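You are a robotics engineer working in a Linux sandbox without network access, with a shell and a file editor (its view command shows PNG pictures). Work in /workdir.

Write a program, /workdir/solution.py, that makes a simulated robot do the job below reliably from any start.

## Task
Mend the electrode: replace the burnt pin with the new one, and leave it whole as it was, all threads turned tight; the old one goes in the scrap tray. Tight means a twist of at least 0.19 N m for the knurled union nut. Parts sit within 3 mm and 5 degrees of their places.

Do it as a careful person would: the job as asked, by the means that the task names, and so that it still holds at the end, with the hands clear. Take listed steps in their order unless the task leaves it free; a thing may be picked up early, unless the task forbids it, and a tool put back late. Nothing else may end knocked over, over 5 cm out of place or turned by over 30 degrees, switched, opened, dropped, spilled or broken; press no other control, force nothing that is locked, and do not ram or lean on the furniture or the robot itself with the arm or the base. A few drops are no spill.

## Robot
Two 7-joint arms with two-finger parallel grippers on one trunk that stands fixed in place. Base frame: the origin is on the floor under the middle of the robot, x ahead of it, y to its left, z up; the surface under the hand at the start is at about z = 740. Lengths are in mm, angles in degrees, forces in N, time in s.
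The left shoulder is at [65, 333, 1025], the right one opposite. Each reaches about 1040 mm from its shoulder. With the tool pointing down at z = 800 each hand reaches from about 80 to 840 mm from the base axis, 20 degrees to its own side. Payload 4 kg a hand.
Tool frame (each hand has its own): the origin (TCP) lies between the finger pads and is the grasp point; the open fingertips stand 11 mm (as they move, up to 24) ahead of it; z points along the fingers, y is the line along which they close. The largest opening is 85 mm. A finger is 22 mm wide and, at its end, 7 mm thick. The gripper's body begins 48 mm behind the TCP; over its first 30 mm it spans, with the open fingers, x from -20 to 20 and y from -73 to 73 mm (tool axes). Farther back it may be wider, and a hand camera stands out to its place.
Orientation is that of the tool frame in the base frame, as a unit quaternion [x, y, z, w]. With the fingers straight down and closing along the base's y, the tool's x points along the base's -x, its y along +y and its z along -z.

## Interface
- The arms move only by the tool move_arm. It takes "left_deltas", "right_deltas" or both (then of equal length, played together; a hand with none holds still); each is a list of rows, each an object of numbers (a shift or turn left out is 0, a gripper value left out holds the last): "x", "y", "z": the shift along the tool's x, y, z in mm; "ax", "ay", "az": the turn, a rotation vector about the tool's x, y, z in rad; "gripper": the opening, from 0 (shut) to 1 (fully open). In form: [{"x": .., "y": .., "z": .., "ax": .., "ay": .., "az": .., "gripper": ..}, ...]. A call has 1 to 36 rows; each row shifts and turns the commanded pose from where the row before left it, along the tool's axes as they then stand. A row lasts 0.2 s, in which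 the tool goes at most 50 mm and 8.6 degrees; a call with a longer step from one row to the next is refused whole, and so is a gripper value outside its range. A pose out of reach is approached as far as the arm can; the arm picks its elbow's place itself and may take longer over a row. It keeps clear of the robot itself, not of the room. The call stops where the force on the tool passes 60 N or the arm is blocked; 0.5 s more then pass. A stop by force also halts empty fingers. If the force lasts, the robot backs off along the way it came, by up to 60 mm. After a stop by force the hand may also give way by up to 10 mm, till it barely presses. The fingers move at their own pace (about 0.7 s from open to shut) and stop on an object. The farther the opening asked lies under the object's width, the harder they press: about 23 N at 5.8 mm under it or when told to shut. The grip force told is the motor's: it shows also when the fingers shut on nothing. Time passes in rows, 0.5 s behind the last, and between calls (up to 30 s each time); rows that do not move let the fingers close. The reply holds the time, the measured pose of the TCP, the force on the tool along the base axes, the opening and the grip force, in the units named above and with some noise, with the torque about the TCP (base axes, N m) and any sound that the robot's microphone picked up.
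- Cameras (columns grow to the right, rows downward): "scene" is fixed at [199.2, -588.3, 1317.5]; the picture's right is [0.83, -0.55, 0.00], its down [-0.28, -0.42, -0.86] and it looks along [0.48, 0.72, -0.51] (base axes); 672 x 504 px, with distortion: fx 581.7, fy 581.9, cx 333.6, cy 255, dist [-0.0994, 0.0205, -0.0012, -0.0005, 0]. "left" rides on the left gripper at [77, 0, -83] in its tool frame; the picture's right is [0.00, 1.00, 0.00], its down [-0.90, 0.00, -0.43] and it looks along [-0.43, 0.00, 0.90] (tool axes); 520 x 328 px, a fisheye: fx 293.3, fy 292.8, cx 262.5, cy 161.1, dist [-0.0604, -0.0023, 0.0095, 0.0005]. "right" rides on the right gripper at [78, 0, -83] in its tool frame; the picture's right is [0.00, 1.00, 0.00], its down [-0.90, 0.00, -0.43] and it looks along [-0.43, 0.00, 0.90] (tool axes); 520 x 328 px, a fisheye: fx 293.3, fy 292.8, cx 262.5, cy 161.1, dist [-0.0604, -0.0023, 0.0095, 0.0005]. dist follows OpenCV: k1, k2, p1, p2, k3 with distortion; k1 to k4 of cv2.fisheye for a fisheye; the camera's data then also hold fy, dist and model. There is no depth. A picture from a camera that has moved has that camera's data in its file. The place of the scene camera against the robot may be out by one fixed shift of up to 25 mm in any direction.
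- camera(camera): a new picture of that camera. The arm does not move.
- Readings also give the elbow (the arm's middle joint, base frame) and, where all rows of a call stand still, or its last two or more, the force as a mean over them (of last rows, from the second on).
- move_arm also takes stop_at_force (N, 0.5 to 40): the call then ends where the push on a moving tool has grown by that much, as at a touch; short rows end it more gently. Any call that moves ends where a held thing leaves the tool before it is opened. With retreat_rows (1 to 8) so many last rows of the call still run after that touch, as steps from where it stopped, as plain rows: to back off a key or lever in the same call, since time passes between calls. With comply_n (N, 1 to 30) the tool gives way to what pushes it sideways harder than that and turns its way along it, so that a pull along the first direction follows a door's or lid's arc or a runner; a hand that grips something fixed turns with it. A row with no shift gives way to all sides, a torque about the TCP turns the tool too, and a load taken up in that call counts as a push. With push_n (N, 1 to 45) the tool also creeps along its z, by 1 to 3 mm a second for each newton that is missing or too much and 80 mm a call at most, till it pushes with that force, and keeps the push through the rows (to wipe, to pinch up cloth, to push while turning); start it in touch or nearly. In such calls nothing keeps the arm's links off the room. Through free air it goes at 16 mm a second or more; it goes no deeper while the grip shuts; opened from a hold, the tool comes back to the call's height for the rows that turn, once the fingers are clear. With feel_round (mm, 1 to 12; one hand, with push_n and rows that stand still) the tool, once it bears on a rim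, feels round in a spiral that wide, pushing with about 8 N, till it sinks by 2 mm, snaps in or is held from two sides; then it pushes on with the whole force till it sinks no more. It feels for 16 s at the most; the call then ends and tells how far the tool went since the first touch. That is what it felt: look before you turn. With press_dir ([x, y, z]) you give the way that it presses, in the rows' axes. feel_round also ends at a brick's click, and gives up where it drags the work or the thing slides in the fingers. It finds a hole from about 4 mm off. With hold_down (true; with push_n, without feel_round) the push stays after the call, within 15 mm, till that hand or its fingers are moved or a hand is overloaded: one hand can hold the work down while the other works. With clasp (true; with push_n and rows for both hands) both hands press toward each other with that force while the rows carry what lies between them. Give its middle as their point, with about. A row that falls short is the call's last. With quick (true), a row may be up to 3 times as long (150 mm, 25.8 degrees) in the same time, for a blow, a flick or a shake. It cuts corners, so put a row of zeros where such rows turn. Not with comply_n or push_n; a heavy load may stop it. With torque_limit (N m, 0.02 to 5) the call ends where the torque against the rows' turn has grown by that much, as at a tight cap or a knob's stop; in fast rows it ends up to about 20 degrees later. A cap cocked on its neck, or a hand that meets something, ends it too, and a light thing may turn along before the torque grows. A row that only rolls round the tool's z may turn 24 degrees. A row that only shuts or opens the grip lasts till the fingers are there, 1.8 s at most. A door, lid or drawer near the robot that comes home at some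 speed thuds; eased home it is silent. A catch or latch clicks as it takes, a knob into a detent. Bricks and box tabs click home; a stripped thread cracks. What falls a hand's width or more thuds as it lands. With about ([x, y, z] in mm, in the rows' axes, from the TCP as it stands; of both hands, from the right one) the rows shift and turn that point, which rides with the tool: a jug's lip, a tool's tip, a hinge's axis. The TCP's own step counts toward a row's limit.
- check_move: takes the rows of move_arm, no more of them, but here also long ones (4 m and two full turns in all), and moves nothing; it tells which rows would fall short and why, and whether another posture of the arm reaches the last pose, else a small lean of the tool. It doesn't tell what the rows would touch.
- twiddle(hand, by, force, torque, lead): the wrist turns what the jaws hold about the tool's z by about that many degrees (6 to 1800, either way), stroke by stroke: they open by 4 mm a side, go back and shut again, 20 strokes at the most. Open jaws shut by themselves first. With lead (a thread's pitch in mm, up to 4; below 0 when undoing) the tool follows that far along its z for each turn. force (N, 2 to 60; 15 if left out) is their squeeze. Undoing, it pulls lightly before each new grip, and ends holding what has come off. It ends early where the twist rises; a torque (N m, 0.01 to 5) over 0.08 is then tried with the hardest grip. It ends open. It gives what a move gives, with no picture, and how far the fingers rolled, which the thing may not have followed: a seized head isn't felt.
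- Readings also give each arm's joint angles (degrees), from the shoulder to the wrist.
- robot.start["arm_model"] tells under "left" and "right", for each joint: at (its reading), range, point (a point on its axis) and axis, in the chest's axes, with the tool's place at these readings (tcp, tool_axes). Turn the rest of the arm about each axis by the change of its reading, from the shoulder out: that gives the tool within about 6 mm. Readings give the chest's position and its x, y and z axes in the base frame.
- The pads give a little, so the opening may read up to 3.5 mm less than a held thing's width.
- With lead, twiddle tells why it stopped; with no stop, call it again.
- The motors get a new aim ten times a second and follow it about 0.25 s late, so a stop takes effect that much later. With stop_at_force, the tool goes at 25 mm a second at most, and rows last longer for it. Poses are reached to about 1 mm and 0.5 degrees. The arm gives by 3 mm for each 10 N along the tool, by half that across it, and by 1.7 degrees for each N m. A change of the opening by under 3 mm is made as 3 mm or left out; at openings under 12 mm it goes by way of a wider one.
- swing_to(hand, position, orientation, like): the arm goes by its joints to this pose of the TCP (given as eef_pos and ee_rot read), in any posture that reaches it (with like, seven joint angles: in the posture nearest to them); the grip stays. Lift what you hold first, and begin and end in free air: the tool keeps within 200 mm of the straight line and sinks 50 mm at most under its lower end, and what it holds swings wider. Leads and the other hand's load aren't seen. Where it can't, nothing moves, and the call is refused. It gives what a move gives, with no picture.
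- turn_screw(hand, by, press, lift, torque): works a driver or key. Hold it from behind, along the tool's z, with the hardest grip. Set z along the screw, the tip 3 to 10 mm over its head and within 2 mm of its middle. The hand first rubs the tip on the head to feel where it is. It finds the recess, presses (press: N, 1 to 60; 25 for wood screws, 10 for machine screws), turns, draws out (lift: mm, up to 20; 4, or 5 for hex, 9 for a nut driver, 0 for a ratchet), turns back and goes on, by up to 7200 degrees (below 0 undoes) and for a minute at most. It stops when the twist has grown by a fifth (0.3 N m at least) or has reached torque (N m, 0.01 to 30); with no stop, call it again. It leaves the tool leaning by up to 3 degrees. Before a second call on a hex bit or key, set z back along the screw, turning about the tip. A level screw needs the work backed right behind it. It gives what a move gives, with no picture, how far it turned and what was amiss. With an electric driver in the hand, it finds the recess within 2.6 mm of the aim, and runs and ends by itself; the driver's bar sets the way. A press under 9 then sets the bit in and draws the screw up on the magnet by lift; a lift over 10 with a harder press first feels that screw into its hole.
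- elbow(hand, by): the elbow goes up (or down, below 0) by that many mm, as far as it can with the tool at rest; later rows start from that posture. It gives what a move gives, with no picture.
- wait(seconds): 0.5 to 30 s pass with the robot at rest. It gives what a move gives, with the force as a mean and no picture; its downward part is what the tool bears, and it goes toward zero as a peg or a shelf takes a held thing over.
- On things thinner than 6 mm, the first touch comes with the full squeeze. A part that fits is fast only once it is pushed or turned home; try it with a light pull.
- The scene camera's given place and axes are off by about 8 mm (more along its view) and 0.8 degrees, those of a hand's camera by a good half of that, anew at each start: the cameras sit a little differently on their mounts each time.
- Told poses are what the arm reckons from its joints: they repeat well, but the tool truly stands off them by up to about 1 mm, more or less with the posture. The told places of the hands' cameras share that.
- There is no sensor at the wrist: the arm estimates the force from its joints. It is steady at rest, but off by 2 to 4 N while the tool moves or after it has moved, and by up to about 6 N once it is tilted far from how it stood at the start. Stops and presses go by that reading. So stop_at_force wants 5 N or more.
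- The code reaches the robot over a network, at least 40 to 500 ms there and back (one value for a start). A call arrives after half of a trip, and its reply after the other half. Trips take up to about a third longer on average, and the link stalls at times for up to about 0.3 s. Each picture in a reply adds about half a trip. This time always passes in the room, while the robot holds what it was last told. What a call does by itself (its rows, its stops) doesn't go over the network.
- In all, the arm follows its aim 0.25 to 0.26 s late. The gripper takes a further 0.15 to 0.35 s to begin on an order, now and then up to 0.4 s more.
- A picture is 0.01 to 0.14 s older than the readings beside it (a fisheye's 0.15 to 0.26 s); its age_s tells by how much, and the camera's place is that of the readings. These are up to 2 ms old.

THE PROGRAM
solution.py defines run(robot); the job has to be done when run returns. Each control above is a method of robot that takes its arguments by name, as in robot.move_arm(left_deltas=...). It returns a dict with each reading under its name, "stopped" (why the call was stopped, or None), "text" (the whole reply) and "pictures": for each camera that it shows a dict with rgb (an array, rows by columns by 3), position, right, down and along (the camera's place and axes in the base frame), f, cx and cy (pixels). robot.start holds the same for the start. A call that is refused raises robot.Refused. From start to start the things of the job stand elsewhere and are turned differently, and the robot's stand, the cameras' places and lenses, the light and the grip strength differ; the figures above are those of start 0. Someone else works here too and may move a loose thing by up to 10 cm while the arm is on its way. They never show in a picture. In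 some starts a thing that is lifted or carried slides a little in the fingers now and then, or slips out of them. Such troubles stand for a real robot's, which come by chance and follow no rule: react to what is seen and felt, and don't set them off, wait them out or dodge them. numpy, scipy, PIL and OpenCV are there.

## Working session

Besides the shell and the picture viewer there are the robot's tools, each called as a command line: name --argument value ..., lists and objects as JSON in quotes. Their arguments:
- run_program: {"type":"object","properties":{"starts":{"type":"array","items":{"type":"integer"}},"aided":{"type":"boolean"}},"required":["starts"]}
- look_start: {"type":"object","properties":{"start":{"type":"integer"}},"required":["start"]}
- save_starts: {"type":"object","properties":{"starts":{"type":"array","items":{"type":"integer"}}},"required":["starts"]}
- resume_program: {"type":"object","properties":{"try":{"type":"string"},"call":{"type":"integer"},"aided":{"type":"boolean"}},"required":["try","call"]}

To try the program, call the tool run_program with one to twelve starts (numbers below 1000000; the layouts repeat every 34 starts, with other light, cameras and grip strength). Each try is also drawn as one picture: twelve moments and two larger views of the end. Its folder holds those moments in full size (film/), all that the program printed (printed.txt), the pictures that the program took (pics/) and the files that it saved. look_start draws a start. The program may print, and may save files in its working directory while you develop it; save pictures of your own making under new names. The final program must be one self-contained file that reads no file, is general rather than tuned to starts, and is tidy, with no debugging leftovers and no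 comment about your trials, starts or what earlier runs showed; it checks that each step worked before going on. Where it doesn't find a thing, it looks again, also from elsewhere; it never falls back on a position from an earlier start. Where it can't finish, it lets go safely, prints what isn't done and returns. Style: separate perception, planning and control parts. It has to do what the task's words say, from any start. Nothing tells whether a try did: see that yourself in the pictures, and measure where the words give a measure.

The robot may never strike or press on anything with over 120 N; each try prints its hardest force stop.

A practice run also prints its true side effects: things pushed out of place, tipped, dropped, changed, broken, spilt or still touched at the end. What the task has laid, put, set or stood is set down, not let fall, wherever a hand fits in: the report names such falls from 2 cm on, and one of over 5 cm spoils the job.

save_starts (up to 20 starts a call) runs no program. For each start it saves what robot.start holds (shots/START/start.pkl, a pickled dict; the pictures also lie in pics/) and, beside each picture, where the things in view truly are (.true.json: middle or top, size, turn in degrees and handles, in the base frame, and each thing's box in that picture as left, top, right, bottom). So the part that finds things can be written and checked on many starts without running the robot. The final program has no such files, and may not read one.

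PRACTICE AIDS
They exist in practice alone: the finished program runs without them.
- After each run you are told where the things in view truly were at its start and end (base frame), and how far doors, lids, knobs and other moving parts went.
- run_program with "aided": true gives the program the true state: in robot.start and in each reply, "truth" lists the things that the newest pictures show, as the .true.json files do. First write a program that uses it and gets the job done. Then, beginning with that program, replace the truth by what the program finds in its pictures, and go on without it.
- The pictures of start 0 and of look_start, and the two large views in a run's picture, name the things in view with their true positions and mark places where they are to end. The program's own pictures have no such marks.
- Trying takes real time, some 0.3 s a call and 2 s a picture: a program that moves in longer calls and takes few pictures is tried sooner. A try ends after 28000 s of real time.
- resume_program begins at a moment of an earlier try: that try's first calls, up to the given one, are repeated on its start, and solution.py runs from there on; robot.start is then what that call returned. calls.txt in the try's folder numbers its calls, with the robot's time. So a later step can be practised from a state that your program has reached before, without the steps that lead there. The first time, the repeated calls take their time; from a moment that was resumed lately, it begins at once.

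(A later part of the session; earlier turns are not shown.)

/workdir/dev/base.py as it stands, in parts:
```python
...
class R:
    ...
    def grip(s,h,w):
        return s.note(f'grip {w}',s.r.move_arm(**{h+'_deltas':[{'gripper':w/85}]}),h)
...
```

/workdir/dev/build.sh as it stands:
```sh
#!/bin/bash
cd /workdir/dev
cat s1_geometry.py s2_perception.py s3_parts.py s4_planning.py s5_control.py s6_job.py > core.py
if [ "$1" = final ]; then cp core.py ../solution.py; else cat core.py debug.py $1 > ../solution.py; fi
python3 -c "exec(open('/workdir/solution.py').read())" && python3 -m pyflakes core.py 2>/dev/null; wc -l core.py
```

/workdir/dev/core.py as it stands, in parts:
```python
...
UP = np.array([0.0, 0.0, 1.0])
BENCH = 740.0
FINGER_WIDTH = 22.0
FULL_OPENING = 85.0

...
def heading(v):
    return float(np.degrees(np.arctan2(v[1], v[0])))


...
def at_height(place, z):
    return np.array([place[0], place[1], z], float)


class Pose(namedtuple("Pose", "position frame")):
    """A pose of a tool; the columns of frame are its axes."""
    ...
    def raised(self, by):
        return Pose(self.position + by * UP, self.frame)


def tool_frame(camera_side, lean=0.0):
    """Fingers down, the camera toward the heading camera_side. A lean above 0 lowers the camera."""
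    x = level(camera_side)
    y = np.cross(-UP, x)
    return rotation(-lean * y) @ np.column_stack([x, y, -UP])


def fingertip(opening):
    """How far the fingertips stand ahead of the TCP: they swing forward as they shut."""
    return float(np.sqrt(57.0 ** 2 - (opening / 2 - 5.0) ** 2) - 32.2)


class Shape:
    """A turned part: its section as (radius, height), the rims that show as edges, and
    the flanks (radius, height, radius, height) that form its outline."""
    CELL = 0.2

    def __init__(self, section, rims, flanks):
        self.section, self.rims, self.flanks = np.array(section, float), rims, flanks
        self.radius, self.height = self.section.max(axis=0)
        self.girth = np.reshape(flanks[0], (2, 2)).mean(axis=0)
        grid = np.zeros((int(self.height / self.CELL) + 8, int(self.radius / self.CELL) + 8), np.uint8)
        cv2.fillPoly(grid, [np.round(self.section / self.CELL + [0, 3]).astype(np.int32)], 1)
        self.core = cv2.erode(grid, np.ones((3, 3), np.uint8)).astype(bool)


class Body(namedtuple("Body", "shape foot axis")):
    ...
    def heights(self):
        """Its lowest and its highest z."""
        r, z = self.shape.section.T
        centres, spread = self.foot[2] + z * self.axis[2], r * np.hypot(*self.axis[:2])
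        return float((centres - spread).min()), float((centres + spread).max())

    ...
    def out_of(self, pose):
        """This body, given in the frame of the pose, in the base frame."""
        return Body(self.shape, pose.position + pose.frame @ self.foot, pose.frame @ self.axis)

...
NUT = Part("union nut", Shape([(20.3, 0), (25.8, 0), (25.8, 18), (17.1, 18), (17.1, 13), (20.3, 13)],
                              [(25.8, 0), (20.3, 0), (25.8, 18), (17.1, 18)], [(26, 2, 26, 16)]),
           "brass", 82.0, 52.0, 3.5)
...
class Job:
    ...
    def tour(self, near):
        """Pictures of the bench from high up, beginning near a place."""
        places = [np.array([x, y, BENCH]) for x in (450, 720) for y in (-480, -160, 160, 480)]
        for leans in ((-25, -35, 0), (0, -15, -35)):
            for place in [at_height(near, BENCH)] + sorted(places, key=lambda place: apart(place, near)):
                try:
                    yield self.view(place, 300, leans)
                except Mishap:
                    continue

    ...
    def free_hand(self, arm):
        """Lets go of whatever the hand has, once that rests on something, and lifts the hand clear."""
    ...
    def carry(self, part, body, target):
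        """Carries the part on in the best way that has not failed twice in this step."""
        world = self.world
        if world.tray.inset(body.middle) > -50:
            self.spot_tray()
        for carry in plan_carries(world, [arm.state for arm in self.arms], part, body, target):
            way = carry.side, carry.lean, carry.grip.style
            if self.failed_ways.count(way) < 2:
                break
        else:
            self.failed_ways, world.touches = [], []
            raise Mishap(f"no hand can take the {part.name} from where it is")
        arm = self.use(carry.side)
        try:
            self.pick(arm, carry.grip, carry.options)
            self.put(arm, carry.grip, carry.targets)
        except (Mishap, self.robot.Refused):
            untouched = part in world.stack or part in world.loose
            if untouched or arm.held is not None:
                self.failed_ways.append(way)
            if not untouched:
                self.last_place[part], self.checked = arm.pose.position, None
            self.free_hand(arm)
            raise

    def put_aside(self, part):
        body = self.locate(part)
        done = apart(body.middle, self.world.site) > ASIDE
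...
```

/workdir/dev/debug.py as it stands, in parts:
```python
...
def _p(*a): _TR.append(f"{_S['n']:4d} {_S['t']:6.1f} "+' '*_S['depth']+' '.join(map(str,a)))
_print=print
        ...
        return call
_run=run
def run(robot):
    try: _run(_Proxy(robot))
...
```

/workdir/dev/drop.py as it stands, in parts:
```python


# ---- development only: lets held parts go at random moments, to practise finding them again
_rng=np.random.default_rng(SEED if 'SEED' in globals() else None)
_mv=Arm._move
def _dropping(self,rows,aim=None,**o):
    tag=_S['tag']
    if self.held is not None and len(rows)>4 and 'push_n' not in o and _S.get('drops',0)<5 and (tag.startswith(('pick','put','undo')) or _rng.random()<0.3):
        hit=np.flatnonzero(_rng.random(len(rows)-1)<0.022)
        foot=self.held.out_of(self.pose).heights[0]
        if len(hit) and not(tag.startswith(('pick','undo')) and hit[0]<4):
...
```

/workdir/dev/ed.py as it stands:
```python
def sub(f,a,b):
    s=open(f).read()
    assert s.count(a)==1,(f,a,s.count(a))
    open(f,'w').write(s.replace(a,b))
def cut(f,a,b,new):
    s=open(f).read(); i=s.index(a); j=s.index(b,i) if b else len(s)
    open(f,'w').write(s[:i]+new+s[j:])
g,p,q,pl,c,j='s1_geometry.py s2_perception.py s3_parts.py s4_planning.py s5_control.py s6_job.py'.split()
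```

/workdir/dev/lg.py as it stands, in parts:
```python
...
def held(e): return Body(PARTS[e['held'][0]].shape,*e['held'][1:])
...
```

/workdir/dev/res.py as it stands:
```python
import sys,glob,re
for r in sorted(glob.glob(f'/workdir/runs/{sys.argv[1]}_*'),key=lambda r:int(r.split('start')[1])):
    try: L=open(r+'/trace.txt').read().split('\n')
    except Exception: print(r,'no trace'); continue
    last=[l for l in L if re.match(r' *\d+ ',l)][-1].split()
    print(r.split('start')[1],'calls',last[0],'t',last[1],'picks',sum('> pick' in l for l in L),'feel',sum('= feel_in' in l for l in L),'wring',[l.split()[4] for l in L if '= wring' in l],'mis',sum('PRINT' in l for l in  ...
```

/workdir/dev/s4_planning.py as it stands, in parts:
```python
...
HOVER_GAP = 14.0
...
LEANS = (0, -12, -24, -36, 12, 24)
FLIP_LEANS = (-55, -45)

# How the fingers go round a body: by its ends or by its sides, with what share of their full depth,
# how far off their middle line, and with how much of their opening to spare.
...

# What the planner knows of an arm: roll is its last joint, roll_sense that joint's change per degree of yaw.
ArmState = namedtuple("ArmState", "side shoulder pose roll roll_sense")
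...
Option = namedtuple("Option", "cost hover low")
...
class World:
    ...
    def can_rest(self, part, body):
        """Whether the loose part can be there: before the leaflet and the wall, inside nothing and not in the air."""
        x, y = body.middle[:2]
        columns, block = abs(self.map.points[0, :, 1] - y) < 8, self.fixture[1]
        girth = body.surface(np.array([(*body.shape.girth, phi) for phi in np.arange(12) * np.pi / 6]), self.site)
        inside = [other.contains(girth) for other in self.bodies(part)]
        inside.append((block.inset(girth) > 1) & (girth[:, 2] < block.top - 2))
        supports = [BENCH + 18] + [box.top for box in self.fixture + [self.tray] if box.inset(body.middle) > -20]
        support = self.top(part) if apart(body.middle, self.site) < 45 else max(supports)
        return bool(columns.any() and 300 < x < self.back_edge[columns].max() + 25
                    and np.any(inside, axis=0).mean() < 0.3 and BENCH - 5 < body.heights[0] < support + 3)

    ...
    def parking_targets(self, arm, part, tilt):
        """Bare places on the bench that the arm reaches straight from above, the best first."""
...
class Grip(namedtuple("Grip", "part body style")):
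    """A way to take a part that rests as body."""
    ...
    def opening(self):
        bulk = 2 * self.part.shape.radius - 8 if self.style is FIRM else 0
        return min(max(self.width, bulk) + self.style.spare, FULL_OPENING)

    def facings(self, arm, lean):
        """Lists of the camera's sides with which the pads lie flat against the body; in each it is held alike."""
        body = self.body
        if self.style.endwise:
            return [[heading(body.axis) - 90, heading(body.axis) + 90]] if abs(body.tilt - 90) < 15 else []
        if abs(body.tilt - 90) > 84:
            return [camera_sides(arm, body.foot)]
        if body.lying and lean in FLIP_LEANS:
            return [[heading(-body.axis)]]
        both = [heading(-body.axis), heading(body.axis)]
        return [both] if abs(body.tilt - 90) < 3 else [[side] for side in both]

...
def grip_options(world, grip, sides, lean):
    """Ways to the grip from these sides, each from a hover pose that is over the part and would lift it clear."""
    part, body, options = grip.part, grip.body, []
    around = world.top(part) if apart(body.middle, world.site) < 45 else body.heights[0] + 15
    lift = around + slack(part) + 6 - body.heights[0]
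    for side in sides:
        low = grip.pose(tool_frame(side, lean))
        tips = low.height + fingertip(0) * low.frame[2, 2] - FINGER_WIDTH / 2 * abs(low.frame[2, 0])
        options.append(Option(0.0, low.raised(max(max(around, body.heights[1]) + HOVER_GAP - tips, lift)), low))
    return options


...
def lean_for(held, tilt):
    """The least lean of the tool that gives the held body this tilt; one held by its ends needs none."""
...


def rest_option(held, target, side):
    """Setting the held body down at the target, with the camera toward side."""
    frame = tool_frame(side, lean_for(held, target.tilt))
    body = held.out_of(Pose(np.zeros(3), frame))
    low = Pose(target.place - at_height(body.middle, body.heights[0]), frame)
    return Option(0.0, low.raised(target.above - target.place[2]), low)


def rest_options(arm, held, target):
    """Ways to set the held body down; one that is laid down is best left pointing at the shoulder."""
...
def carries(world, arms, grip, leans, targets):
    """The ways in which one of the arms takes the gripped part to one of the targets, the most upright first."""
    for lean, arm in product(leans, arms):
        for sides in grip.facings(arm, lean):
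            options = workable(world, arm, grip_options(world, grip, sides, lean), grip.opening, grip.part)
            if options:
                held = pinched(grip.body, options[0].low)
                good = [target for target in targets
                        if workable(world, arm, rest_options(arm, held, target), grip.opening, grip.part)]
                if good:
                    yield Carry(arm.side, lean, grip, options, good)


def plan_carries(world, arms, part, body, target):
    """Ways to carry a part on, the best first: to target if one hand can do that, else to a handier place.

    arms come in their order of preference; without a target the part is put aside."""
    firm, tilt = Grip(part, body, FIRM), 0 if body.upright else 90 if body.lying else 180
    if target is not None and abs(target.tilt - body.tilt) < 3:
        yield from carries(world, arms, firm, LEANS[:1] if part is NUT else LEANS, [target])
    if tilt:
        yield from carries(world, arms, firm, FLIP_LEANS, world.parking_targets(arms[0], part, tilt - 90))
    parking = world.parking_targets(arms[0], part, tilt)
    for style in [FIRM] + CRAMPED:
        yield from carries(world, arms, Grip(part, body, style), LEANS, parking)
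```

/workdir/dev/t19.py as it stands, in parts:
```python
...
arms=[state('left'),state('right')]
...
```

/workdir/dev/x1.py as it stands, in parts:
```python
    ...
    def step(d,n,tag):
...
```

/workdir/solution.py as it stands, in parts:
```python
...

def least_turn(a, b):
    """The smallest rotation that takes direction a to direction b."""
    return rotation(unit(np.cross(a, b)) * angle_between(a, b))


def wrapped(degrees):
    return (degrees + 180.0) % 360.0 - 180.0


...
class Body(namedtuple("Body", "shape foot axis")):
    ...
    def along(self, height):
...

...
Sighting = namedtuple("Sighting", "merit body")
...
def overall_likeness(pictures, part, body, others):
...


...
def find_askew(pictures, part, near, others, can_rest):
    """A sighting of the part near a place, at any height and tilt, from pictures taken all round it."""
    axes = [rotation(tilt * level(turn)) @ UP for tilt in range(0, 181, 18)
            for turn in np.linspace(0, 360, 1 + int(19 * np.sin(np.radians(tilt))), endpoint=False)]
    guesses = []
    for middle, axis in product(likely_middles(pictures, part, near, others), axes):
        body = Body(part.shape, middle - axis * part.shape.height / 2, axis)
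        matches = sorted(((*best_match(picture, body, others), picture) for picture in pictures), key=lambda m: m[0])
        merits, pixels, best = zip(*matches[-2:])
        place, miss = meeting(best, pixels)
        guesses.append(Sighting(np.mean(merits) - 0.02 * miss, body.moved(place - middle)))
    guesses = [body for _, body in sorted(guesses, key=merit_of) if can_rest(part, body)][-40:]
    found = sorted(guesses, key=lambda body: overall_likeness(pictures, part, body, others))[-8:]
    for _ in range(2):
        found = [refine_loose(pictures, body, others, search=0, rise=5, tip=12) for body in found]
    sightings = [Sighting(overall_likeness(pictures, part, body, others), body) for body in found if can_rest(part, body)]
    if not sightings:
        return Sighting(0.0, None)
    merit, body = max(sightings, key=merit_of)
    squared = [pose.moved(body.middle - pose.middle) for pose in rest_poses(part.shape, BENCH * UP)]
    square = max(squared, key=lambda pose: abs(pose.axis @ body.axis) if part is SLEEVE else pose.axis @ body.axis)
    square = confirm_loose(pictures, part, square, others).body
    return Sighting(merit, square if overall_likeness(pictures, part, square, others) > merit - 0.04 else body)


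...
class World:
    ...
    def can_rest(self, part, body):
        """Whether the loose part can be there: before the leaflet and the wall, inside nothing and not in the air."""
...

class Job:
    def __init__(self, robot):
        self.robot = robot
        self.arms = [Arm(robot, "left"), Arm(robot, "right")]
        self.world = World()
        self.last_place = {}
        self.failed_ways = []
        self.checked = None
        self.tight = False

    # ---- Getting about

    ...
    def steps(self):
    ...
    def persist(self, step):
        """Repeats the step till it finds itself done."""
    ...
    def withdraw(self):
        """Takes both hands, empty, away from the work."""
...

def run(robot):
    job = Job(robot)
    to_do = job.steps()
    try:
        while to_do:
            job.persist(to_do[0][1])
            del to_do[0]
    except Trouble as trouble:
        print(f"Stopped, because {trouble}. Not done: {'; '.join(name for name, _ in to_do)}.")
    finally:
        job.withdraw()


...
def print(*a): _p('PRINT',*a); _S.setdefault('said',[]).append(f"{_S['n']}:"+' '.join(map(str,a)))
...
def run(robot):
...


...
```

```bash
cd /workdir/dev; cat > /tmp/e.py <<'EOF'
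from ed import *
cut(pl,"# How the fingers go round a body","# What the planner knows",'''# How the fingers go round a body: by its ends or by its sides, with what share of their full depth, how far
# off their middle line, turned how far from square, and with how much of their opening to spare.
Style = namedtuple("Style", "endwise depth offset skew spare")
FIRM = Style(False, 1.0, 0, 0, 18)
CRAMPED = [Style(True, 1.0, 0, 0, 18), Style(False, 1.0, 0, -22, 26), Style(False, 1.0, 0, 22, 26),
           *(Style(endwise, 0.5, offset, 0, 10) for offset in (0, -6, 6) for endwise in (True, False))]

''')
sub(pl,"300 < x < self.back_edge","BENCH_FRONT < x < self.back_edge")
sub(g,"BENCH = 740.0\n","BENCH = 740.0\nBENCH_FRONT = 190.0\n")
sub(pl,"bulk = 2 * self.part.shape.radius - 8 if self.style is FIRM else 0","bulk = 2 * self.part.shape.radius - 8 if self.style.depth == 1 and not self.style.endwise else 0")
sub(pl,"both = [heading(-body.axis), heading(body.axis)]","both = [heading(-body.axis) + self.style.skew, heading(body.axis) + self.style.skew]")
sub(pl,'''    """Setting the held body down at the target, with the camera toward side."""
    frame = tool_frame(side, lean_for(held, target.tilt))
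    body = held.out_of(Pose(np.zeros(3), frame))
    low = Pose(target.place - at_height(body.middle, body.heights[0]), frame)
''','''    """Setting the held body down at the target, with the camera toward side and the fingertips just clear."""
    pose = Pose(np.zeros(3), tool_frame(side, lean_for(held, target.tilt)))
    body = held.out_of(pose)
    lowest = min(body.heights[0], tips_height(pose, 2 * held.shape.radius) - 2)
    low = Pose(target.place - at_height(body.middle, lowest), pose.frame)
''')
sub(pl,'''        tips = low.height + fingertip(0) * low.frame[2, 2] - FINGER_WIDTH / 2 * abs(low.frame[2, 0])
        options.append(Option(0.0, low.raised(max(max(around, body.heights[1]) + HOVER_GAP - tips, lift)), low))
''','''        over = max(around, body.heights[1]) + HOVER_GAP - tips_height(low, 0)
        options.append(Option(0.0, low.raised(max(over, lift)), low))
''')
sub(g,'''class Shape:''','''def tips_height(pose, opening):
    """The height of the fingertips' lower corners."""
    return pose.height + fingertip(opening) * pose.frame[2, 2] - FINGER_WIDTH / 2 * abs(pose.frame[2, 0])


class Shape:''')
sub(pl,"rest_options(arm, held, target), grip.opening, grip.part)]","rest_options(arm, held, target), grip.width, grip.part)]")
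cut(pl,"    firm, tilt = Grip(part, body, FIRM)",None,'''    firm, tilt = Grip(part, body, FIRM), 0 if body.upright else 90 if body.lying else 180
    parking = world.parking_targets(arms[0], part, tilt)
    if part is NUT and part in world.stack:
        yield from carries(world, arms, firm, [0], [target] if target else parking)
        return
    if target and abs(target.tilt - body.tilt) < 3:
        yield from carries(world, arms, firm, [0] if part is NUT else LEANS, [target])
    if tilt:
        yield from carries(world, arms, firm, FLIP_LEANS, world.parking_targets(arms[0], part, tilt - 90))
    for style in [FIRM] + CRAMPED:
        yield from carries(world, arms, Grip(part, body, style), LEANS, parking)


''')
sub(j,"for x in (450, 720) for y","for x in (340, 530, 720) for y")
sub(j,'''            self.free_hand(arm)
            raise

    def put_aside''','''            self.free_hand(arm)
            raise
        self.failed_ways, world.touches = [], []

    def put_aside''')
sub(j,"that has not failed twice in this step.","that has not failed twice since the last carry.")
EOF
PYTHONPATH=. python3 /tmp/e.py; ./build.sh; python3 t19.py | head -8; python3 t17.py 018_start13 018_start24 018_start22; sed -n '/def pose(self, frame)/,/^def grip_options/p' s4_planning.py
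```

```text
1793 core.py
[689.74051921  99.51518105 858.47656864] 28.805874822550717
left 0 (False, 1.0, 0, 0, 18) 10 8
    [560.  90. 740.] [(-46, 29, True, 15.0, 39.4, 62.2), (-66, 29, True, 15.0, 46.1, 62.2), (54, 29, True, 15.0, 39.4, 62.2), (-86, 29, True, 15.0, 60.9, 62.2)]
    [560. 150. 740.] [(40, 29, True, 15.0, 49.3, 62.2), (-60, 29, True, 15.0, 46.3, 62.2), (-80, 29, True, 15.0, 49.0, 62.2), (60, 29, True, 15.0, 60.6, 62.2)]
    [560.  30. 740.] [(69, 29, True, 15.0, 52.4, 62.2), (-131, 29, True, 15.0, 70.9, 62.2), (89, 29, True, 15.0, 57.3, 62.2), (-151, 29, True, 15.0, 70.3, 62.2)]
left 0 (False, 1.0, 0, 0, 18) -170 8
    [560.  90. 740.] [(-66, -29, True, 15.1, 70.1, 62.2), (-86, -29, True, 15.1, 60.2, 62.2), (14, -29, True, 15.1, 67.2, 62.2), (-106, -29, True, 15.1, 45.3, 62.2)]
    [560. 150. 740.] [(-60, -29, True, 15.1, 67.4, 62.2), (-80, -29, True, 15.1, 68.8, 62.2), (20, -29, True, 15.1, 64.6, 62.2), (-100, -29, True, 15.1, 70.2, 62.2)]
018_start13 onplate union nut 180 [56. 24. 19.] [745.  74. 759.] -180
018_start13 onplate copper head 90 [50. 25. 28.] [739.  75. 768.] 89
018_start13 onplate copper head 180 [46. -6. 28.] [735.  44. 768.] -180
018_start13 onplate sleeve 90 [ 43. -19.  22.] [732.  31. 762.] 103
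018_start13 plate new pin 90 [ 47. -78.  12.] [737. -28. 752.] -173
018_start13 onplate copper head 90 [50. 15. 28.] [739.  65. 768.] 89
018_start24 onplate union nut 180 [55. 10. 19.] [696.  10. 759.] -180
018_start24 onplate union nut 90 [57.  7. 36.] [698.   7. 776.] -83
018_start22 onplate sleeve 0 [40. 13. 18.] [679. -87. 757.] 0
[((np.str_('intray'), 0), 11), ((np.str_('intray'), 1), 10), ((np.str_('intray'), 2), 3), ((np.str_('intray'), 7), 1), ((np.str_('leaflet'), 0), 4), ((np.str_('leaflet'), 1), 4), ((np.str_('leaflet'), 2), 1), ((np.str_('onplate'), 0), 2), ((np.str_('onplate'), 1), 4), ((np.str_('onplate'), 2), 1), ((np.str_('onplate'), 7), 1), ((np.str_('onplate'), None), 8), ((np.str_('plate'), 0), 8), ((np.str_('plate'), 1), 13), ((np.str_('plate'), 4), 1), ((np.str_('plate'), None), 1), ((np.str_('tray'), 0), 5), ((np.str_('tray'), 1), 7), ((np.str_('tray'), 2), 1), ((np.str_('tray'), 6), 1), ((np.str_('tray'), 8), 1)] 1.0287196256897666 7.1221020221710205
    def pose(self, frame):
        """The pose with this frame in which the pads cover the body's axis and keep off what it rests on."""
        part, body, style = self
        corner, length = FINGER_WIDTH / 2 * abs(frame[2, 0]), part.shape.height
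        if body.lying:
            tips = body.along(length / 2 if style.endwise else part.hold + FINGER_WIDTH / 2 * abs(frame[:, 0] @ body.axis))
            tips = at_height(tips, max(tips[2] - 8 * style.depth, body.heights[0] + 2.5 + corner))
        else:
            full = length - part.hold - corner if body.upright else min(12.0, length - 3.5 - corner)
            tips = body.along(length - full * style.depth if body.upright else full * style.depth)
            tips = tips - 15 * style.depth * frame[2, 2] * at_height(frame[:, 2], 0)
        aside = style.offset * unit(at_height(frame[:, 0], 0))
        return Pose(tips + aside - fingertip(self.width) * frame[:, 2], frame)


def grip_options(world, grip, sides, lean):
```

```bash
cd /workdir/dev; ./build.sh drop.py; awk 'length>120{print FILENAME": "FNR": "length}' s?_*.py
```

```text
1793 core.py
s3_parts.py: 126: 122
s4_planning.py: 315: 123
```

run_program --starts '[13,15,17,22,24,26,8,10,19,29,30,33]' --aided true

```text
start 13: the program ran to its end; ended at 934 s after 420 calls; force stops 0; side effects: none; picture: runs/019_start13/film.png
truly, at the start (base frame, mm): new pin middle [636.0, 199.0, 772.0], turned 174.0 degrees; copper head middle [690.0, 50.0, 848.0], turned -90.0 degrees; knurled union nut middle [690.0, 50.0, 831.0], turned -90.0 degrees; burnt pin middle [690.0, 50.0, 848.0], turned -90.0 degrees; tray top [634.0, -191.0, 744.0], turned -86.0 degrees
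truly, at the end (base frame, mm): new pin middle [690.0, 50.0, 848.0], turned 162.0 degrees; copper head middle [690.0, 50.0, 848.0], turned 11.0 degrees; knurled union nut middle [690.0, 50.0, 831.0], turned 131.0 degrees; burnt pin middle [636.0, -190.0, 776.0], turned -124.0 degrees; tray top [634.0, -191.0, 744.0], turned -86.0 degrees; blue pad middle [670.0, 350.0, 744.0], turned -86.0 degrees
159:Trying again, because DROP nt pin. 234:Trying again, because DROP r head. 308:Trying again, because DROP r head. 342:Trying again, because DROP r head.

start 15: the program ran to its end; ended at 802 s after 449 calls; force stops 0; side effects: none; picture: runs/019_start15/film.png
truly, at the start (base frame, mm): new pin middle [503.0, 161.0, 780.0], turned -10.0 degrees; copper head middle [640.0, -100.0, 848.0], turned -90.0 degrees; knurled union nut middle [640.0, -100.0, 831.0], turned -90.0 degrees; burnt pin middle [640.0, -100.0, 848.0], turned -90.0 degrees; tray top [623.0, -429.0, 744.0], turned -100.0 degrees; blue pad middle [497.0, 116.0, 744.0], turned -68.0 degrees
truly, at the end (base frame, mm): new pin middle [640.0, -100.0, 848.0], turned -41.0 degrees; copper head middle [640.0, -99.0, 848.0], turned -70.0 degrees; knurled union nut middle [640.0, -100.0, 831.0], turned 165.0 degrees; burnt pin middle [626.0, -428.0, 776.0], turned -122.0 degrees; tray top [623.0, -429.0, 744.0], turned -100.0 degrees; scrap tray middle [623.0, -429.0, 755.0], turned -100.0 degrees
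108:Trying again, because DROP r head. 170:Trying again, because DROP nt pin. 330:Trying again, because DROP ew pin.

start 17: the program ran to its end; ended at 907 s after 436 calls; force stops 0; side effects: none; picture: runs/019_start17/film.png
truly, at the start (base frame, mm): new pin middle [786.0, 484.0, 772.0], turned 117.0 degrees; copper head middle [690.0, 100.0, 848.0], turned -90.0 degrees; knurled union nut middle [690.0, 100.0, 831.0], turned -90.0 degrees; burnt pin middle [690.0, 100.0, 848.0], turned -90.0 degrees; tray top [576.0, -176.0, 744.0], turned -55.0 degrees; scrap tray middle [576.0, -176.0, 755.0], turned -55.0 degrees
truly, at the end (base frame, mm): new pin middle [690.0, 100.0, 848.0], turned 105.0 degrees; copper head middle [690.0, 100.0, 848.0], turned -109.0 degrees; knurled union nut middle [690.0, 100.0, 831.0], turned -106.0 degrees; burnt pin middle [578.0, -178.0, 776.0], turned -88.0 degrees; tray top [576.0, -176.0, 744.0], turned -55.0 degrees; blue pad middle [670.0, 400.0, 744.0], turned -86.0 degrees
86:Trying again, because DROP on nut. 107:Trying again, because DROP on nut. 132:Trying again, because DROP on nut. 146:Trying again, because DROP on nut. 165:Trying again, because DROP on nut. 206:Trying again, because the copper head slipped out of the fingers.

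start 22: the program ran to its end; ended at 757 s after 416 calls; force stops 0; side effects: none; picture: runs/019_start22/film.png
truly, at the start (base frame, mm): new pin middle [545.0, 7.0, 772.0], turned -40.0 degrees; copper head middle [640.0, -100.0, 848.0], turned -90.0 degrees; knurled union nut middle [640.0, -100.0, 831.0], turned -90.0 degrees; burnt pin middle [640.0, -100.0, 848.0], turned -90.0 degrees; tray top [523.0, -288.0, 744.0], turned -69.0 degrees; scrap tray middle [523.0, -288.0, 755.0], turned -69.0 degrees; blue pad middle [620.0, 200.0, 744.0], turned -86.0 degrees
truly, at the end (base frame, mm): new pin middle [640.0, -100.0, 848.0], turned -76.0 degrees; copper head middle [640.0, -100.0, 848.0], turned -89.0 degrees; knurled union nut middle [640.0, -100.0, 831.0], turned -51.0 degrees; burnt pin middle [525.0, -287.0, 776.0], turned -86.0 degrees; tray top [523.0, -288.0, 744.0], turned -69.0 degrees; scrap tray middle [523.0, -288.0, 755.0], turned -69.0 degrees
130:Trying again, because DROP sleeve. 201:Trying again, because DROP ew pin. 223:Trying again, because DROP sleeve. 302:Trying again, because DROP on nut. 316:Trying again, because DROP on nut.

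start 24: the program ran to its end; ended at 794 s after 388 calls; force stops 0; side effects: none; picture: runs/019_start24/film.png
truly, at the start (base frame, mm): new pin middle [666.0, 112.0, 772.0], turned 97.0 degrees; copper head middle [640.0, 0.0, 848.0], turned -90.0 degrees; knurled union nut middle [640.0, 0.0, 831.0], turned -90.0 degrees; burnt pin middle [640.0, 0.0, 848.0], turned -90.0 degrees; tray top [616.0, -182.0, 744.0], turned -98.0 degrees; scrap tray middle [616.0, -182.0, 755.0], turned -98.0 degrees; blue pad middle [620.0, 300.0, 744.0], turned -86.0 degrees
truly, at the end (base frame, mm): new pin middle [640.0, 0.0, 848.0], turned 98.0 degrees; insulating sleeve middle [640.0, 0.0, 849.0], turned -124.0 degrees; copper head middle [640.0, 0.0, 848.0], turned -76.0 degrees; knurled union nut middle [640.0, 0.0, 831.0], turned 165.0 degrees; burnt pin middle [619.0, -181.0, 776.0], turned -106.0 degrees; tray top [616.0, -182.0, 744.0], turned -98.0 degrees; blue pad middle [620.0, 300.0, 744.0], turned -86.0 degrees
112:Trying again, because DROP r head. 135:Trying again, because DROP sleeve. 191:Trying again, because DROP ew pin. 240:Trying again, because DROP sleeve. 290:Trying again, because DROP r head.

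start 26: the program ran to its end; ended at 762 s after 412 calls; force stops 0; side effects: none; picture: runs/019_start26/film.png
truly, at the start (base frame, mm): new pin middle [816.0, 253.0, 772.0], turned 174.0 degrees; copper head middle [640.0, 100.0, 848.0], turned -90.0 degrees; knurled union nut middle [640.0, 100.0, 831.0], turned -90.0 degrees; burnt pin middle [640.0, 100.0, 848.0], turned -90.0 degrees; tray top [642.0, -189.0, 744.0], turned -72.0 degrees; scrap tray middle [642.0, -189.0, 755.0], turned -72.0 degrees
truly, at the end (base frame, mm): new pin middle [640.0, 100.0, 848.0], turned 158.0 degrees; copper head middle [640.0, 100.0, 848.0], turned -77.0 degrees; knurled union nut middle [640.0, 100.0, 831.0], turned 115.0 degrees; burnt pin middle [646.0, -193.0, 776.0], turned -98.0 degrees; tray top [642.0, -190.0, 744.0], turned -72.0 degrees; blue pad middle [620.0, 400.0, 744.0], turned -86.0 degrees
86:Trying again, because DROP on nut. 110:Trying again, because DROP on nut. 138:Trying again, because DROP r head. 159:Trying again, because DROP sleeve. 186:Trying again, because DROP nt pin.

start 8: the program ran to its end; ended at 932 s after 451 calls; force stops 0; side effects: none; picture: runs/019_start8/film.png
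truly, at the start (base frame, mm): new pin middle [485.0, 218.0, 752.0], turned 111.0 degrees; copper head middle [640.0, 100.0, 848.0], turned -90.0 degrees; knurled union nut middle [640.0, 100.0, 831.0], turned -90.0 degrees; burnt pin middle [640.0, 100.0, 848.0], turned -90.0 degrees; tray top [602.0, -187.0, 744.0], turned -114.0 degrees; scrap tray middle [602.0, -187.0, 755.0], turned -114.0 degrees; blue pad middle [555.0, 284.0, 744.0], turned -69.0 degrees
truly, at the end (base frame, mm): new pin middle [640.0, 100.0, 848.0], turned 137.0 degrees; copper head middle [640.0, 100.0, 848.0], turned -94.0 degrees; knurled union nut middle [640.0, 100.0, 831.0], turned 111.0 degrees; burnt pin middle [602.0, -190.0, 776.0], turned -95.0 degrees; tray top [602.0, -187.0, 744.0], turned -114.0 degrees; blue pad middle [555.0, 284.0, 744.0], turned -69.0 degrees
86:Trying again, because DROP on nut. 104:Trying again, because DROP on nut. 133:Trying again, because DROP on nut. 151:Trying again, because DROP on nut. 291:Trying again, because DROP ew pin.

start 10: the program ran to its end; ended at 942 s after 489 calls; force stops 0; side effects: none; picture: runs/019_start10/film.png
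truly, at the start (base frame, mm): new pin middle [523.0, 155.0, 772.0], turned -165.0 degrees; copper head middle [640.0, 100.0, 848.0], turned -90.0 degrees; knurled union nut middle [640.0, 100.0, 831.0], turned -90.0 degrees; burnt pin middle [640.0, 100.0, 848.0], turned -90.0 degrees; tray top [544.0, -112.0, 744.0], turned -79.0 degrees; blue pad middle [620.0, 400.0, 744.0], turned -86.0 degrees; scrap tray middle [544.0, -112.0, 755.0], turned -79.0 degrees
truly, at the end (base frame, mm): copper head middle [640.0, 100.0, 848.0], turned -67.0 degrees; knurled union nut middle [640.0, 100.0, 831.0], turned 121.0 degrees; burnt pin middle [547.0, -113.0, 776.0], turned -110.0 degrees; tray top [544.0, -112.0, 744.0], turned -79.0 degrees; blue pad middle [620.0, 400.0, 744.0], turned -86.0 degrees
86:Trying again, because DROP on nut. 222:Trying again, because the sleeve is no longer where it was. 287:Trying again, because DROP on nut. 318:Trying again, because DROP on nut. 344:Trying again, because DROP on nut. 363:Trying again, because DROP on nut.

start 19: the program ran to its end; ended at 665 s after 350 calls; force stops 0; side effects: ne head was dropped, not set down; ne burnt pin was dropped, not set down; ne nut was dropped, not set down; picture: runs/019_start19/film.png
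truly, at the start (base frame, mm): new pin middle [467.0, 105.0, 772.0], turned -139.0 degrees; copper head middle [640.0, 50.0, 848.0], turned -90.0 degrees; knurled union nut middle [640.0, 50.0, 831.0], turned -90.0 degrees; burnt pin middle [640.0, 50.0, 848.0], turned -90.0 degrees; tray top [498.0, -165.0, 744.0], turned -108.0 degrees; scrap tray middle [498.0, -165.0, 755.0], turned -108.0 degrees; blue pad middle [620.0, 350.0, 744.0], turned -86.0 degrees
truly, at the end (base frame, mm): new pin middle [640.0, 50.0, 848.0], turned -156.0 degrees; copper head middle [640.0, 50.0, 848.0], turned -74.0 degrees; knurled union nut middle [640.0, 50.0, 831.0], turned 158.0 degrees; burnt pin middle [499.0, -168.0, 776.0], turned -152.0 degrees; tray top [498.0, -165.0, 744.0], turned -108.0 degrees; blue pad middle [620.0, 350.0, 744.0], turned -86.0 degrees
88:Trying again, because DROP on nut. 109:Trying again, because DROP r head. 128:Trying again, because DROP sleeve. 145:Trying again, because DROP sleeve. 174:Trying again, because DROP nt pin.

start 29: the program ran to its end; ended at 899 s after 494 calls; force stops 0; side effects: none; picture: runs/019_start29/film.png
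truly, at the start (base frame, mm): new pin middle [705.0, 3.0, 772.0], turned -165.0 degrees; copper head middle [640.0, 100.0, 848.0], turned -90.0 degrees; knurled union nut middle [640.0, 100.0, 831.0], turned -90.0 degrees; burnt pin middle [640.0, 100.0, 848.0], turned -90.0 degrees; tray top [555.0, -144.0, 744.0], turned -74.0 degrees; blue pad middle [620.0, 400.0, 744.0], turned -86.0 degrees
truly, at the end (base frame, mm): new pin middle [640.0, 100.0, 848.0], turned 30.0 degrees; copper head middle [640.0, 100.0, 848.0], turned -68.0 degrees; knurled union nut middle [640.0, 100.0, 831.0], turned 153.0 degrees; burnt pin middle [559.0, -145.0, 776.0], turned -111.0 degrees; tray top [555.0, -144.0, 744.0], turned -74.0 degrees; blue pad middle [620.0, 400.0, 744.0], turned -86.0 degrees
185:Trying again, because DROP ew pin. 227:Trying again, because DROP ew pin. 238:Trying again, because the new pin is no longer where it was. 358:Trying again, because DROP on nut. 389:Trying again, because DROP on nut. 414:Trying again, because DROP on nut.

start 30: the program ran to its end; ended at 703 s after 371 calls; force stops 0; side effects: none; picture: runs/019_start30/film.png
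truly, at the start (base frame, mm): new pin middle [693.0, 166.0, 772.0], turned 176.0 degrees; copper head middle [640.0, 0.0, 848.0], turned -90.0 degrees; knurled union nut middle [640.0, 0.0, 831.0], turned -90.0 degrees; burnt pin middle [640.0, 0.0, 848.0], turned -90.0 degrees; tray top [649.0, -232.0, 744.0], turned -101.0 degrees; scrap tray middle [649.0, -232.0, 755.0], turned -101.0 degrees
truly, at the end (base frame, mm): new pin middle [640.0, 1.0, 848.0], turned 161.0 degrees; copper head middle [640.0, 1.0, 848.0], turned -36.0 degrees; knurled union nut middle [640.0, 0.0, 831.0], turned -127.0 degrees; burnt pin middle [650.0, -233.0, 776.0], turned -91.0 degrees; tray top [649.0, -232.0, 744.0], turned -101.0 degrees; blue pad middle [620.0, 300.0, 744.0], turned -86.0 degrees
88:Trying again, because DROP on nut. 107:Trying again, because DROP r head. 122:Trying again, because DROP r head. 160:Trying again, because DROP sleeve. 218:Trying again, because DROP nt pin.

start 33: the program ran to its end; ended at 843 s after 414 calls; force stops 0; side effects: none; picture: runs/019_start33/film.png
truly, at the start (base frame, mm): new pin middle [706.0, 22.0, 772.0], turned -76.0 degrees; copper head middle [640.0, -100.0, 848.0], turned -90.0 degrees; knurled union nut middle [640.0, -100.0, 831.0], turned -90.0 degrees; burnt pin middle [640.0, -100.0, 848.0], turned -90.0 degrees; tray top [658.0, -409.0, 744.0], turned -76.0 degrees; scrap tray middle [658.0, -409.0, 755.0], turned -76.0 degrees
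truly, at the end (base frame, mm): new pin middle [640.0, -100.0, 848.0], turned -81.0 degrees; copper head middle [640.0, -100.0, 848.0], turned -44.0 degrees; knurled union nut middle [640.0, -100.0, 831.0], turned 129.0 degrees; burnt pin middle [658.0, -401.0, 756.0], turned 103.0 degrees; tray top [658.0, -409.0, 744.0], turned -76.0 degrees; scrap tray middle [658.0, -409.0, 755.0], turned -76.0 degrees
156:Trying again, because the burnt pin slipped out of the fingers. 177:Trying again, because the fingers missed the burnt pin. 207:Trying again, because DROP nt pin. 264:Trying again, because DROP ew pin. 285:Trying again, because DROP ew pin.
```

```bash
cd /workdir/dev; python3 res.py 019; for s in 19 30 24 26 22 15; do echo "start $s"; grep -h " DROP " ../runs/019_start$s/trace.txt | grep -v "PRINT\|Mishap" | cut -c1-90; done; grep -h "= creep\|> put\|> pick" ../runs/019_start19/trace.txt | grep -A1 "> put" | grep creep | cut -c1-120
```

```text
8 calls 451 t 931.5 picks 14 feel 0 wring ['0.50'] mis 5
10 calls 489 t 941.9 picks 14 feel 0 wring ['0.11', '0.50'] mis 6
13 calls 420 t 934.0 picks 12 feel 0 wring ['0.49'] mis 4
15 calls 449 t 801.9 picks 10 feel 0 wring ['0.46'] mis 3
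17 calls 436 t 907.0 picks 14 feel 0 wring ['0.43'] mis 6
19 calls 350 t 664.7 picks 10 feel 0 wring ['0.60'] mis 5
22 calls 416 t 757.0 picks 12 feel 0 wring ['0.65'] mis 5
24 calls 388 t 793.5 picks 11 feel 0 wring ['0.51'] mis 5
26 calls 412 t 761.6 picks 12 feel 0 wring ['0.40'] mis 5
29 calls 494 t 898.6 picks 16 feel 0 wring ['0.39'] mis 6
30 calls 371 t 702.8 picks 10 feel 0 wring ['0.42'] mis 5
33 calls 414 t 842.4 picks 12 feel 0 wring ['0.52'] mis 5
start 19
  86  192.3  DROP union nut [605. 192. 945.]
 107  228.4  DROP copper head [501.  10. 963.]
 126  258.5  DROP sleeve [641.  51. 920.]
 143  289.5   DROP sleeve [542. 150. 828.]
 172  340.6  DROP burnt pin [ 535. -114.  918.]
start 30
  86  193.0  DROP union nut [499.   9. 838.]
 105  229.2  DROP copper head [641.   1. 929.]
 120  260.1  DROP copper head [539. 108. 963.]
 158  313.1  DROP sleeve [600.  44. 944.]
 216  409.4   DROP burnt pin [ 650. -233.  807.]
start 24
 110  254.8   DROP copper head [521. 130. 797.]
 133  298.3   DROP sleeve [500. -69. 807.]
 189  398.7  DROP new pin [655.  63. 911.]
 238  486.2  DROP sleeve [501. -70. 800.]
 288  574.0  DROP copper head [546. 152. 805.]
start 26
  84  180.3   DROP union nut [640. 100. 895.]
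 108  226.6   DROP union nut [500. 110. 820.]
 136  279.4   DROP copper head [520. -10. 820.]
 157  313.6  DROP sleeve [600. 250. 908.]
 184  354.5  DROP burnt pin [ 638. -127.  919.]
start 22
 128  253.0  DROP sleeve [ 639. -100.  910.]
 199  363.9   DROP new pin [ 640. -100.  888.]
 221  396.4  DROP sleeve [553. -55. 944.]
 300  513.8   DROP union nut [ 639. -100.  907.]
 314  540.8   DROP union nut [ 640. -101.  909.]
start 15
 106  223.5  DROP copper head [ 640. -100.  918.]
 168  331.6  DROP burnt pin [ 637. -165.  918.]
 328  568.0   DROP new pin [ 640. -100.  871.]
  88  194.8  = creep True [0.0s] p=[604.8, 192.2, 945.2] F=[0.1, -0.4, -0.1] T=-0.13 w=74.8 j7=-25.2 
 109  230.7  = creep True [0.0s] p=[500.8, 9.8, 962.7] F=[1.1, -0.5, 0.6] T=-0.18 w=55.2 j7=14.3 
 145  295.8  = creep True [0.0s] p=[540.5, 150.2, 930.6] F=[0.0, -0.7, 0.1] T=-0.24 w=47.6 j7=3.2 
 174  343.5  = creep True [0.0s] p=[535.2, -113.5, 930.2] F=[0.3, -0.7, 0.0] T=-0.20 w=34.4 j7=-3.1 
 194  371.6   = creep False [0.0s] p=[499.9, -167.8, 808.6] F=[0.3, -1.2, 0.9] T=-0.04 w=9.5 j7=-27.7 
 223  415.2   = creep True [0.0s] p=[641.7, 50.2, 869.8] F=[1.0, -1.0, 2.9] T=-0.06 w=10.1 j7=-4.6 
 247  454.5   = creep False [0.0s] p=[641.5, 50.6, 869.1] F=[0.6, -0.1, 0.9] T=-0.02 w=23.2 j7=-23.7 
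 271  496.1   = creep True [0.0s] p=[640.9, 49.4, 864.5] F=[0.6, 0.6, 2.9] T=-0.17 w=31.6 j7=30.7 
 295  535.4   = creep False [0.0s] p=[641.9, 50.4, 857.3] F=[1.1, -1.0, -4.5] T=-0.26 w=50.1 j7=-21.8 
```

```bash
cd /workdir/dev; grep -l -i "crack" ../runs/*/trace.txt | head; grep -h -o "heard: [a-z, ]*" ../runs/01[4-9]*/trace.txt | sed 's/ stopped.*//' | sort | uniq -c
cat > /tmp/e.py <<'EOF'
from ed import *
sub(q,'''    sightings = [Sighting(overall_likeness(pictures, part, body, others), body) for body in found if can_rest(part, body)]
    if not sightings:
        return Sighting(0.0, None)
    merit, body = max(sightings, key=merit_of)
''','''    found = [body for body in found if can_rest(part, body)]
    if not found:
        return Sighting(0.0, None)
    merit, body = max((Sighting(overall_likeness(pictures, part, body, others), body) for body in found), key=merit_of)
''')
sub(pl,'''            tips = body.along(length / 2 if style.endwise else part.hold + FINGER_WIDTH / 2 * abs(frame[:, 0] @ body.axis))
''','''            half_pad = FINGER_WIDTH / 2 * abs(frame[:, 0] @ body.axis)
            tips = body.along(length / 2 if style.endwise else part.hold + half_pad)
''')
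cut(j,"def run(robot):",None,'''def run(robot):
    """Does the steps in their order. Whatever stops them, the hands let go and withdraw, and the rest is told."""
    job = Job(robot)
    to_do = job.steps()
    try:
        while to_do:
            job.persist(to_do[0][1])
            del to_do[0]
    except Exception as trouble:
        print(f"Stopped, because {trouble}. Not done: {'; '.join(name for name, _ in to_do)}.")
    job.withdraw()
''')
sub(j,'''class Job:
    def __init__''','''class Job:
    """Takes the electrode apart and puts it together again, looking afresh before every carry."""

    def __init__''')
EOF
PYTHONPATH=. python3 /tmp/e.py; ./build.sh final; awk 'length>120{print FILENAME": "FNR": "length}' ../solution.py; python3 -m pyflakes ../solution.py; python3 - <<'EOF'
import re,collections
s=open('/workdir/solution.py').read()
names=set(re.findall(r'^\s*(?:def|class) (\w+)',s,re.M))|set(re.findall(r'^([A-Z_]+)\s*=',s,re.M))
w=collections.Counter(re.findall(r'\w+',s))
print([n for n in names if w[n]<2])
EOF
grep -n -i "truth\|trial\|debug\|start [0-9]\|open(" ../solution.py
```

```text
     51 heard: thud
      4 heard: thud, thud
1796 core.py
['run', 'least_turn']
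python3.13: No module named pyflakes
```

```bash
cd /workdir/dev; cat > /tmp/e.py <<'EOF'
from ed import *
cut(g,"def least_turn","def wrapped","")
sub('debug.py',"_run=run\n",'''_persist=Job.persist
def _ps(self,step):
    try: _persist(self,step)
    except Trouble: raise
    except Exception: _p(_tb.format_exc()); _print('CRASH',_tb.format_exc()[-300:]); raise
Job.persist=_ps
_run=run
''')
EOF
PYTHONPATH=. python3 /tmp/e.py; ./build.sh final; python3 - <<'EOF'
import ast,builtins
src=open('/workdir/solution.py').read(); t=ast.parse(src)
loads={n.id for n in ast.walk(t) if isinstance(n,ast.Name) and isinstance(n.ctx,ast.Load)}
attrs={n.attr for n in ast.walk(t) if isinstance(n,ast.Attribute) and isinstance(n.ctx,ast.Load)}
for n in ast.walk(t):
    if isinstance(n,(ast.Import,ast.ImportFrom)):
        for a in n.names:
            if (a.asname or a.name) not in loads: print('unused import',a.name)
    if isinstance(n,ast.Attribute) and isinstance(n.ctx,ast.Store) and n.attr not in attrs: print('unused attr',n.attr)
    if isinstance(n,ast.FunctionDef):
        l={m.id for m in ast.walk(n) if isinstance(m,ast.Name) and isinstance(m.ctx,ast.Load)}
        st={m.id for m in ast.walk(n) if isinstance(m,ast.Name) and isinstance(m.ctx,ast.Store)}|{a.arg for a in n.args.args}
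        u=st-l-{'_','self'}
        if u: print(n.name,'unused',u)
ns={}; exec(src,ns)
stores={n.id for n in ast.walk(t) if isinstance(n,ast.Name) and isinstance(n.ctx,ast.Store)}|{a.arg for n in ast.walk(t) if isinstance(n,ast.arguments) for a in n.args+([n.kwarg] if n.kwarg else [])}|{n.name for n in ast.walk(t) if isinstance(n,(ast.FunctionDef,ast.ExceptHandler))}
print('undefined',loads-set(ns)-stores-set(dir(builtins)))
EOF
```

```text
1791 core.py
undefined set()
```

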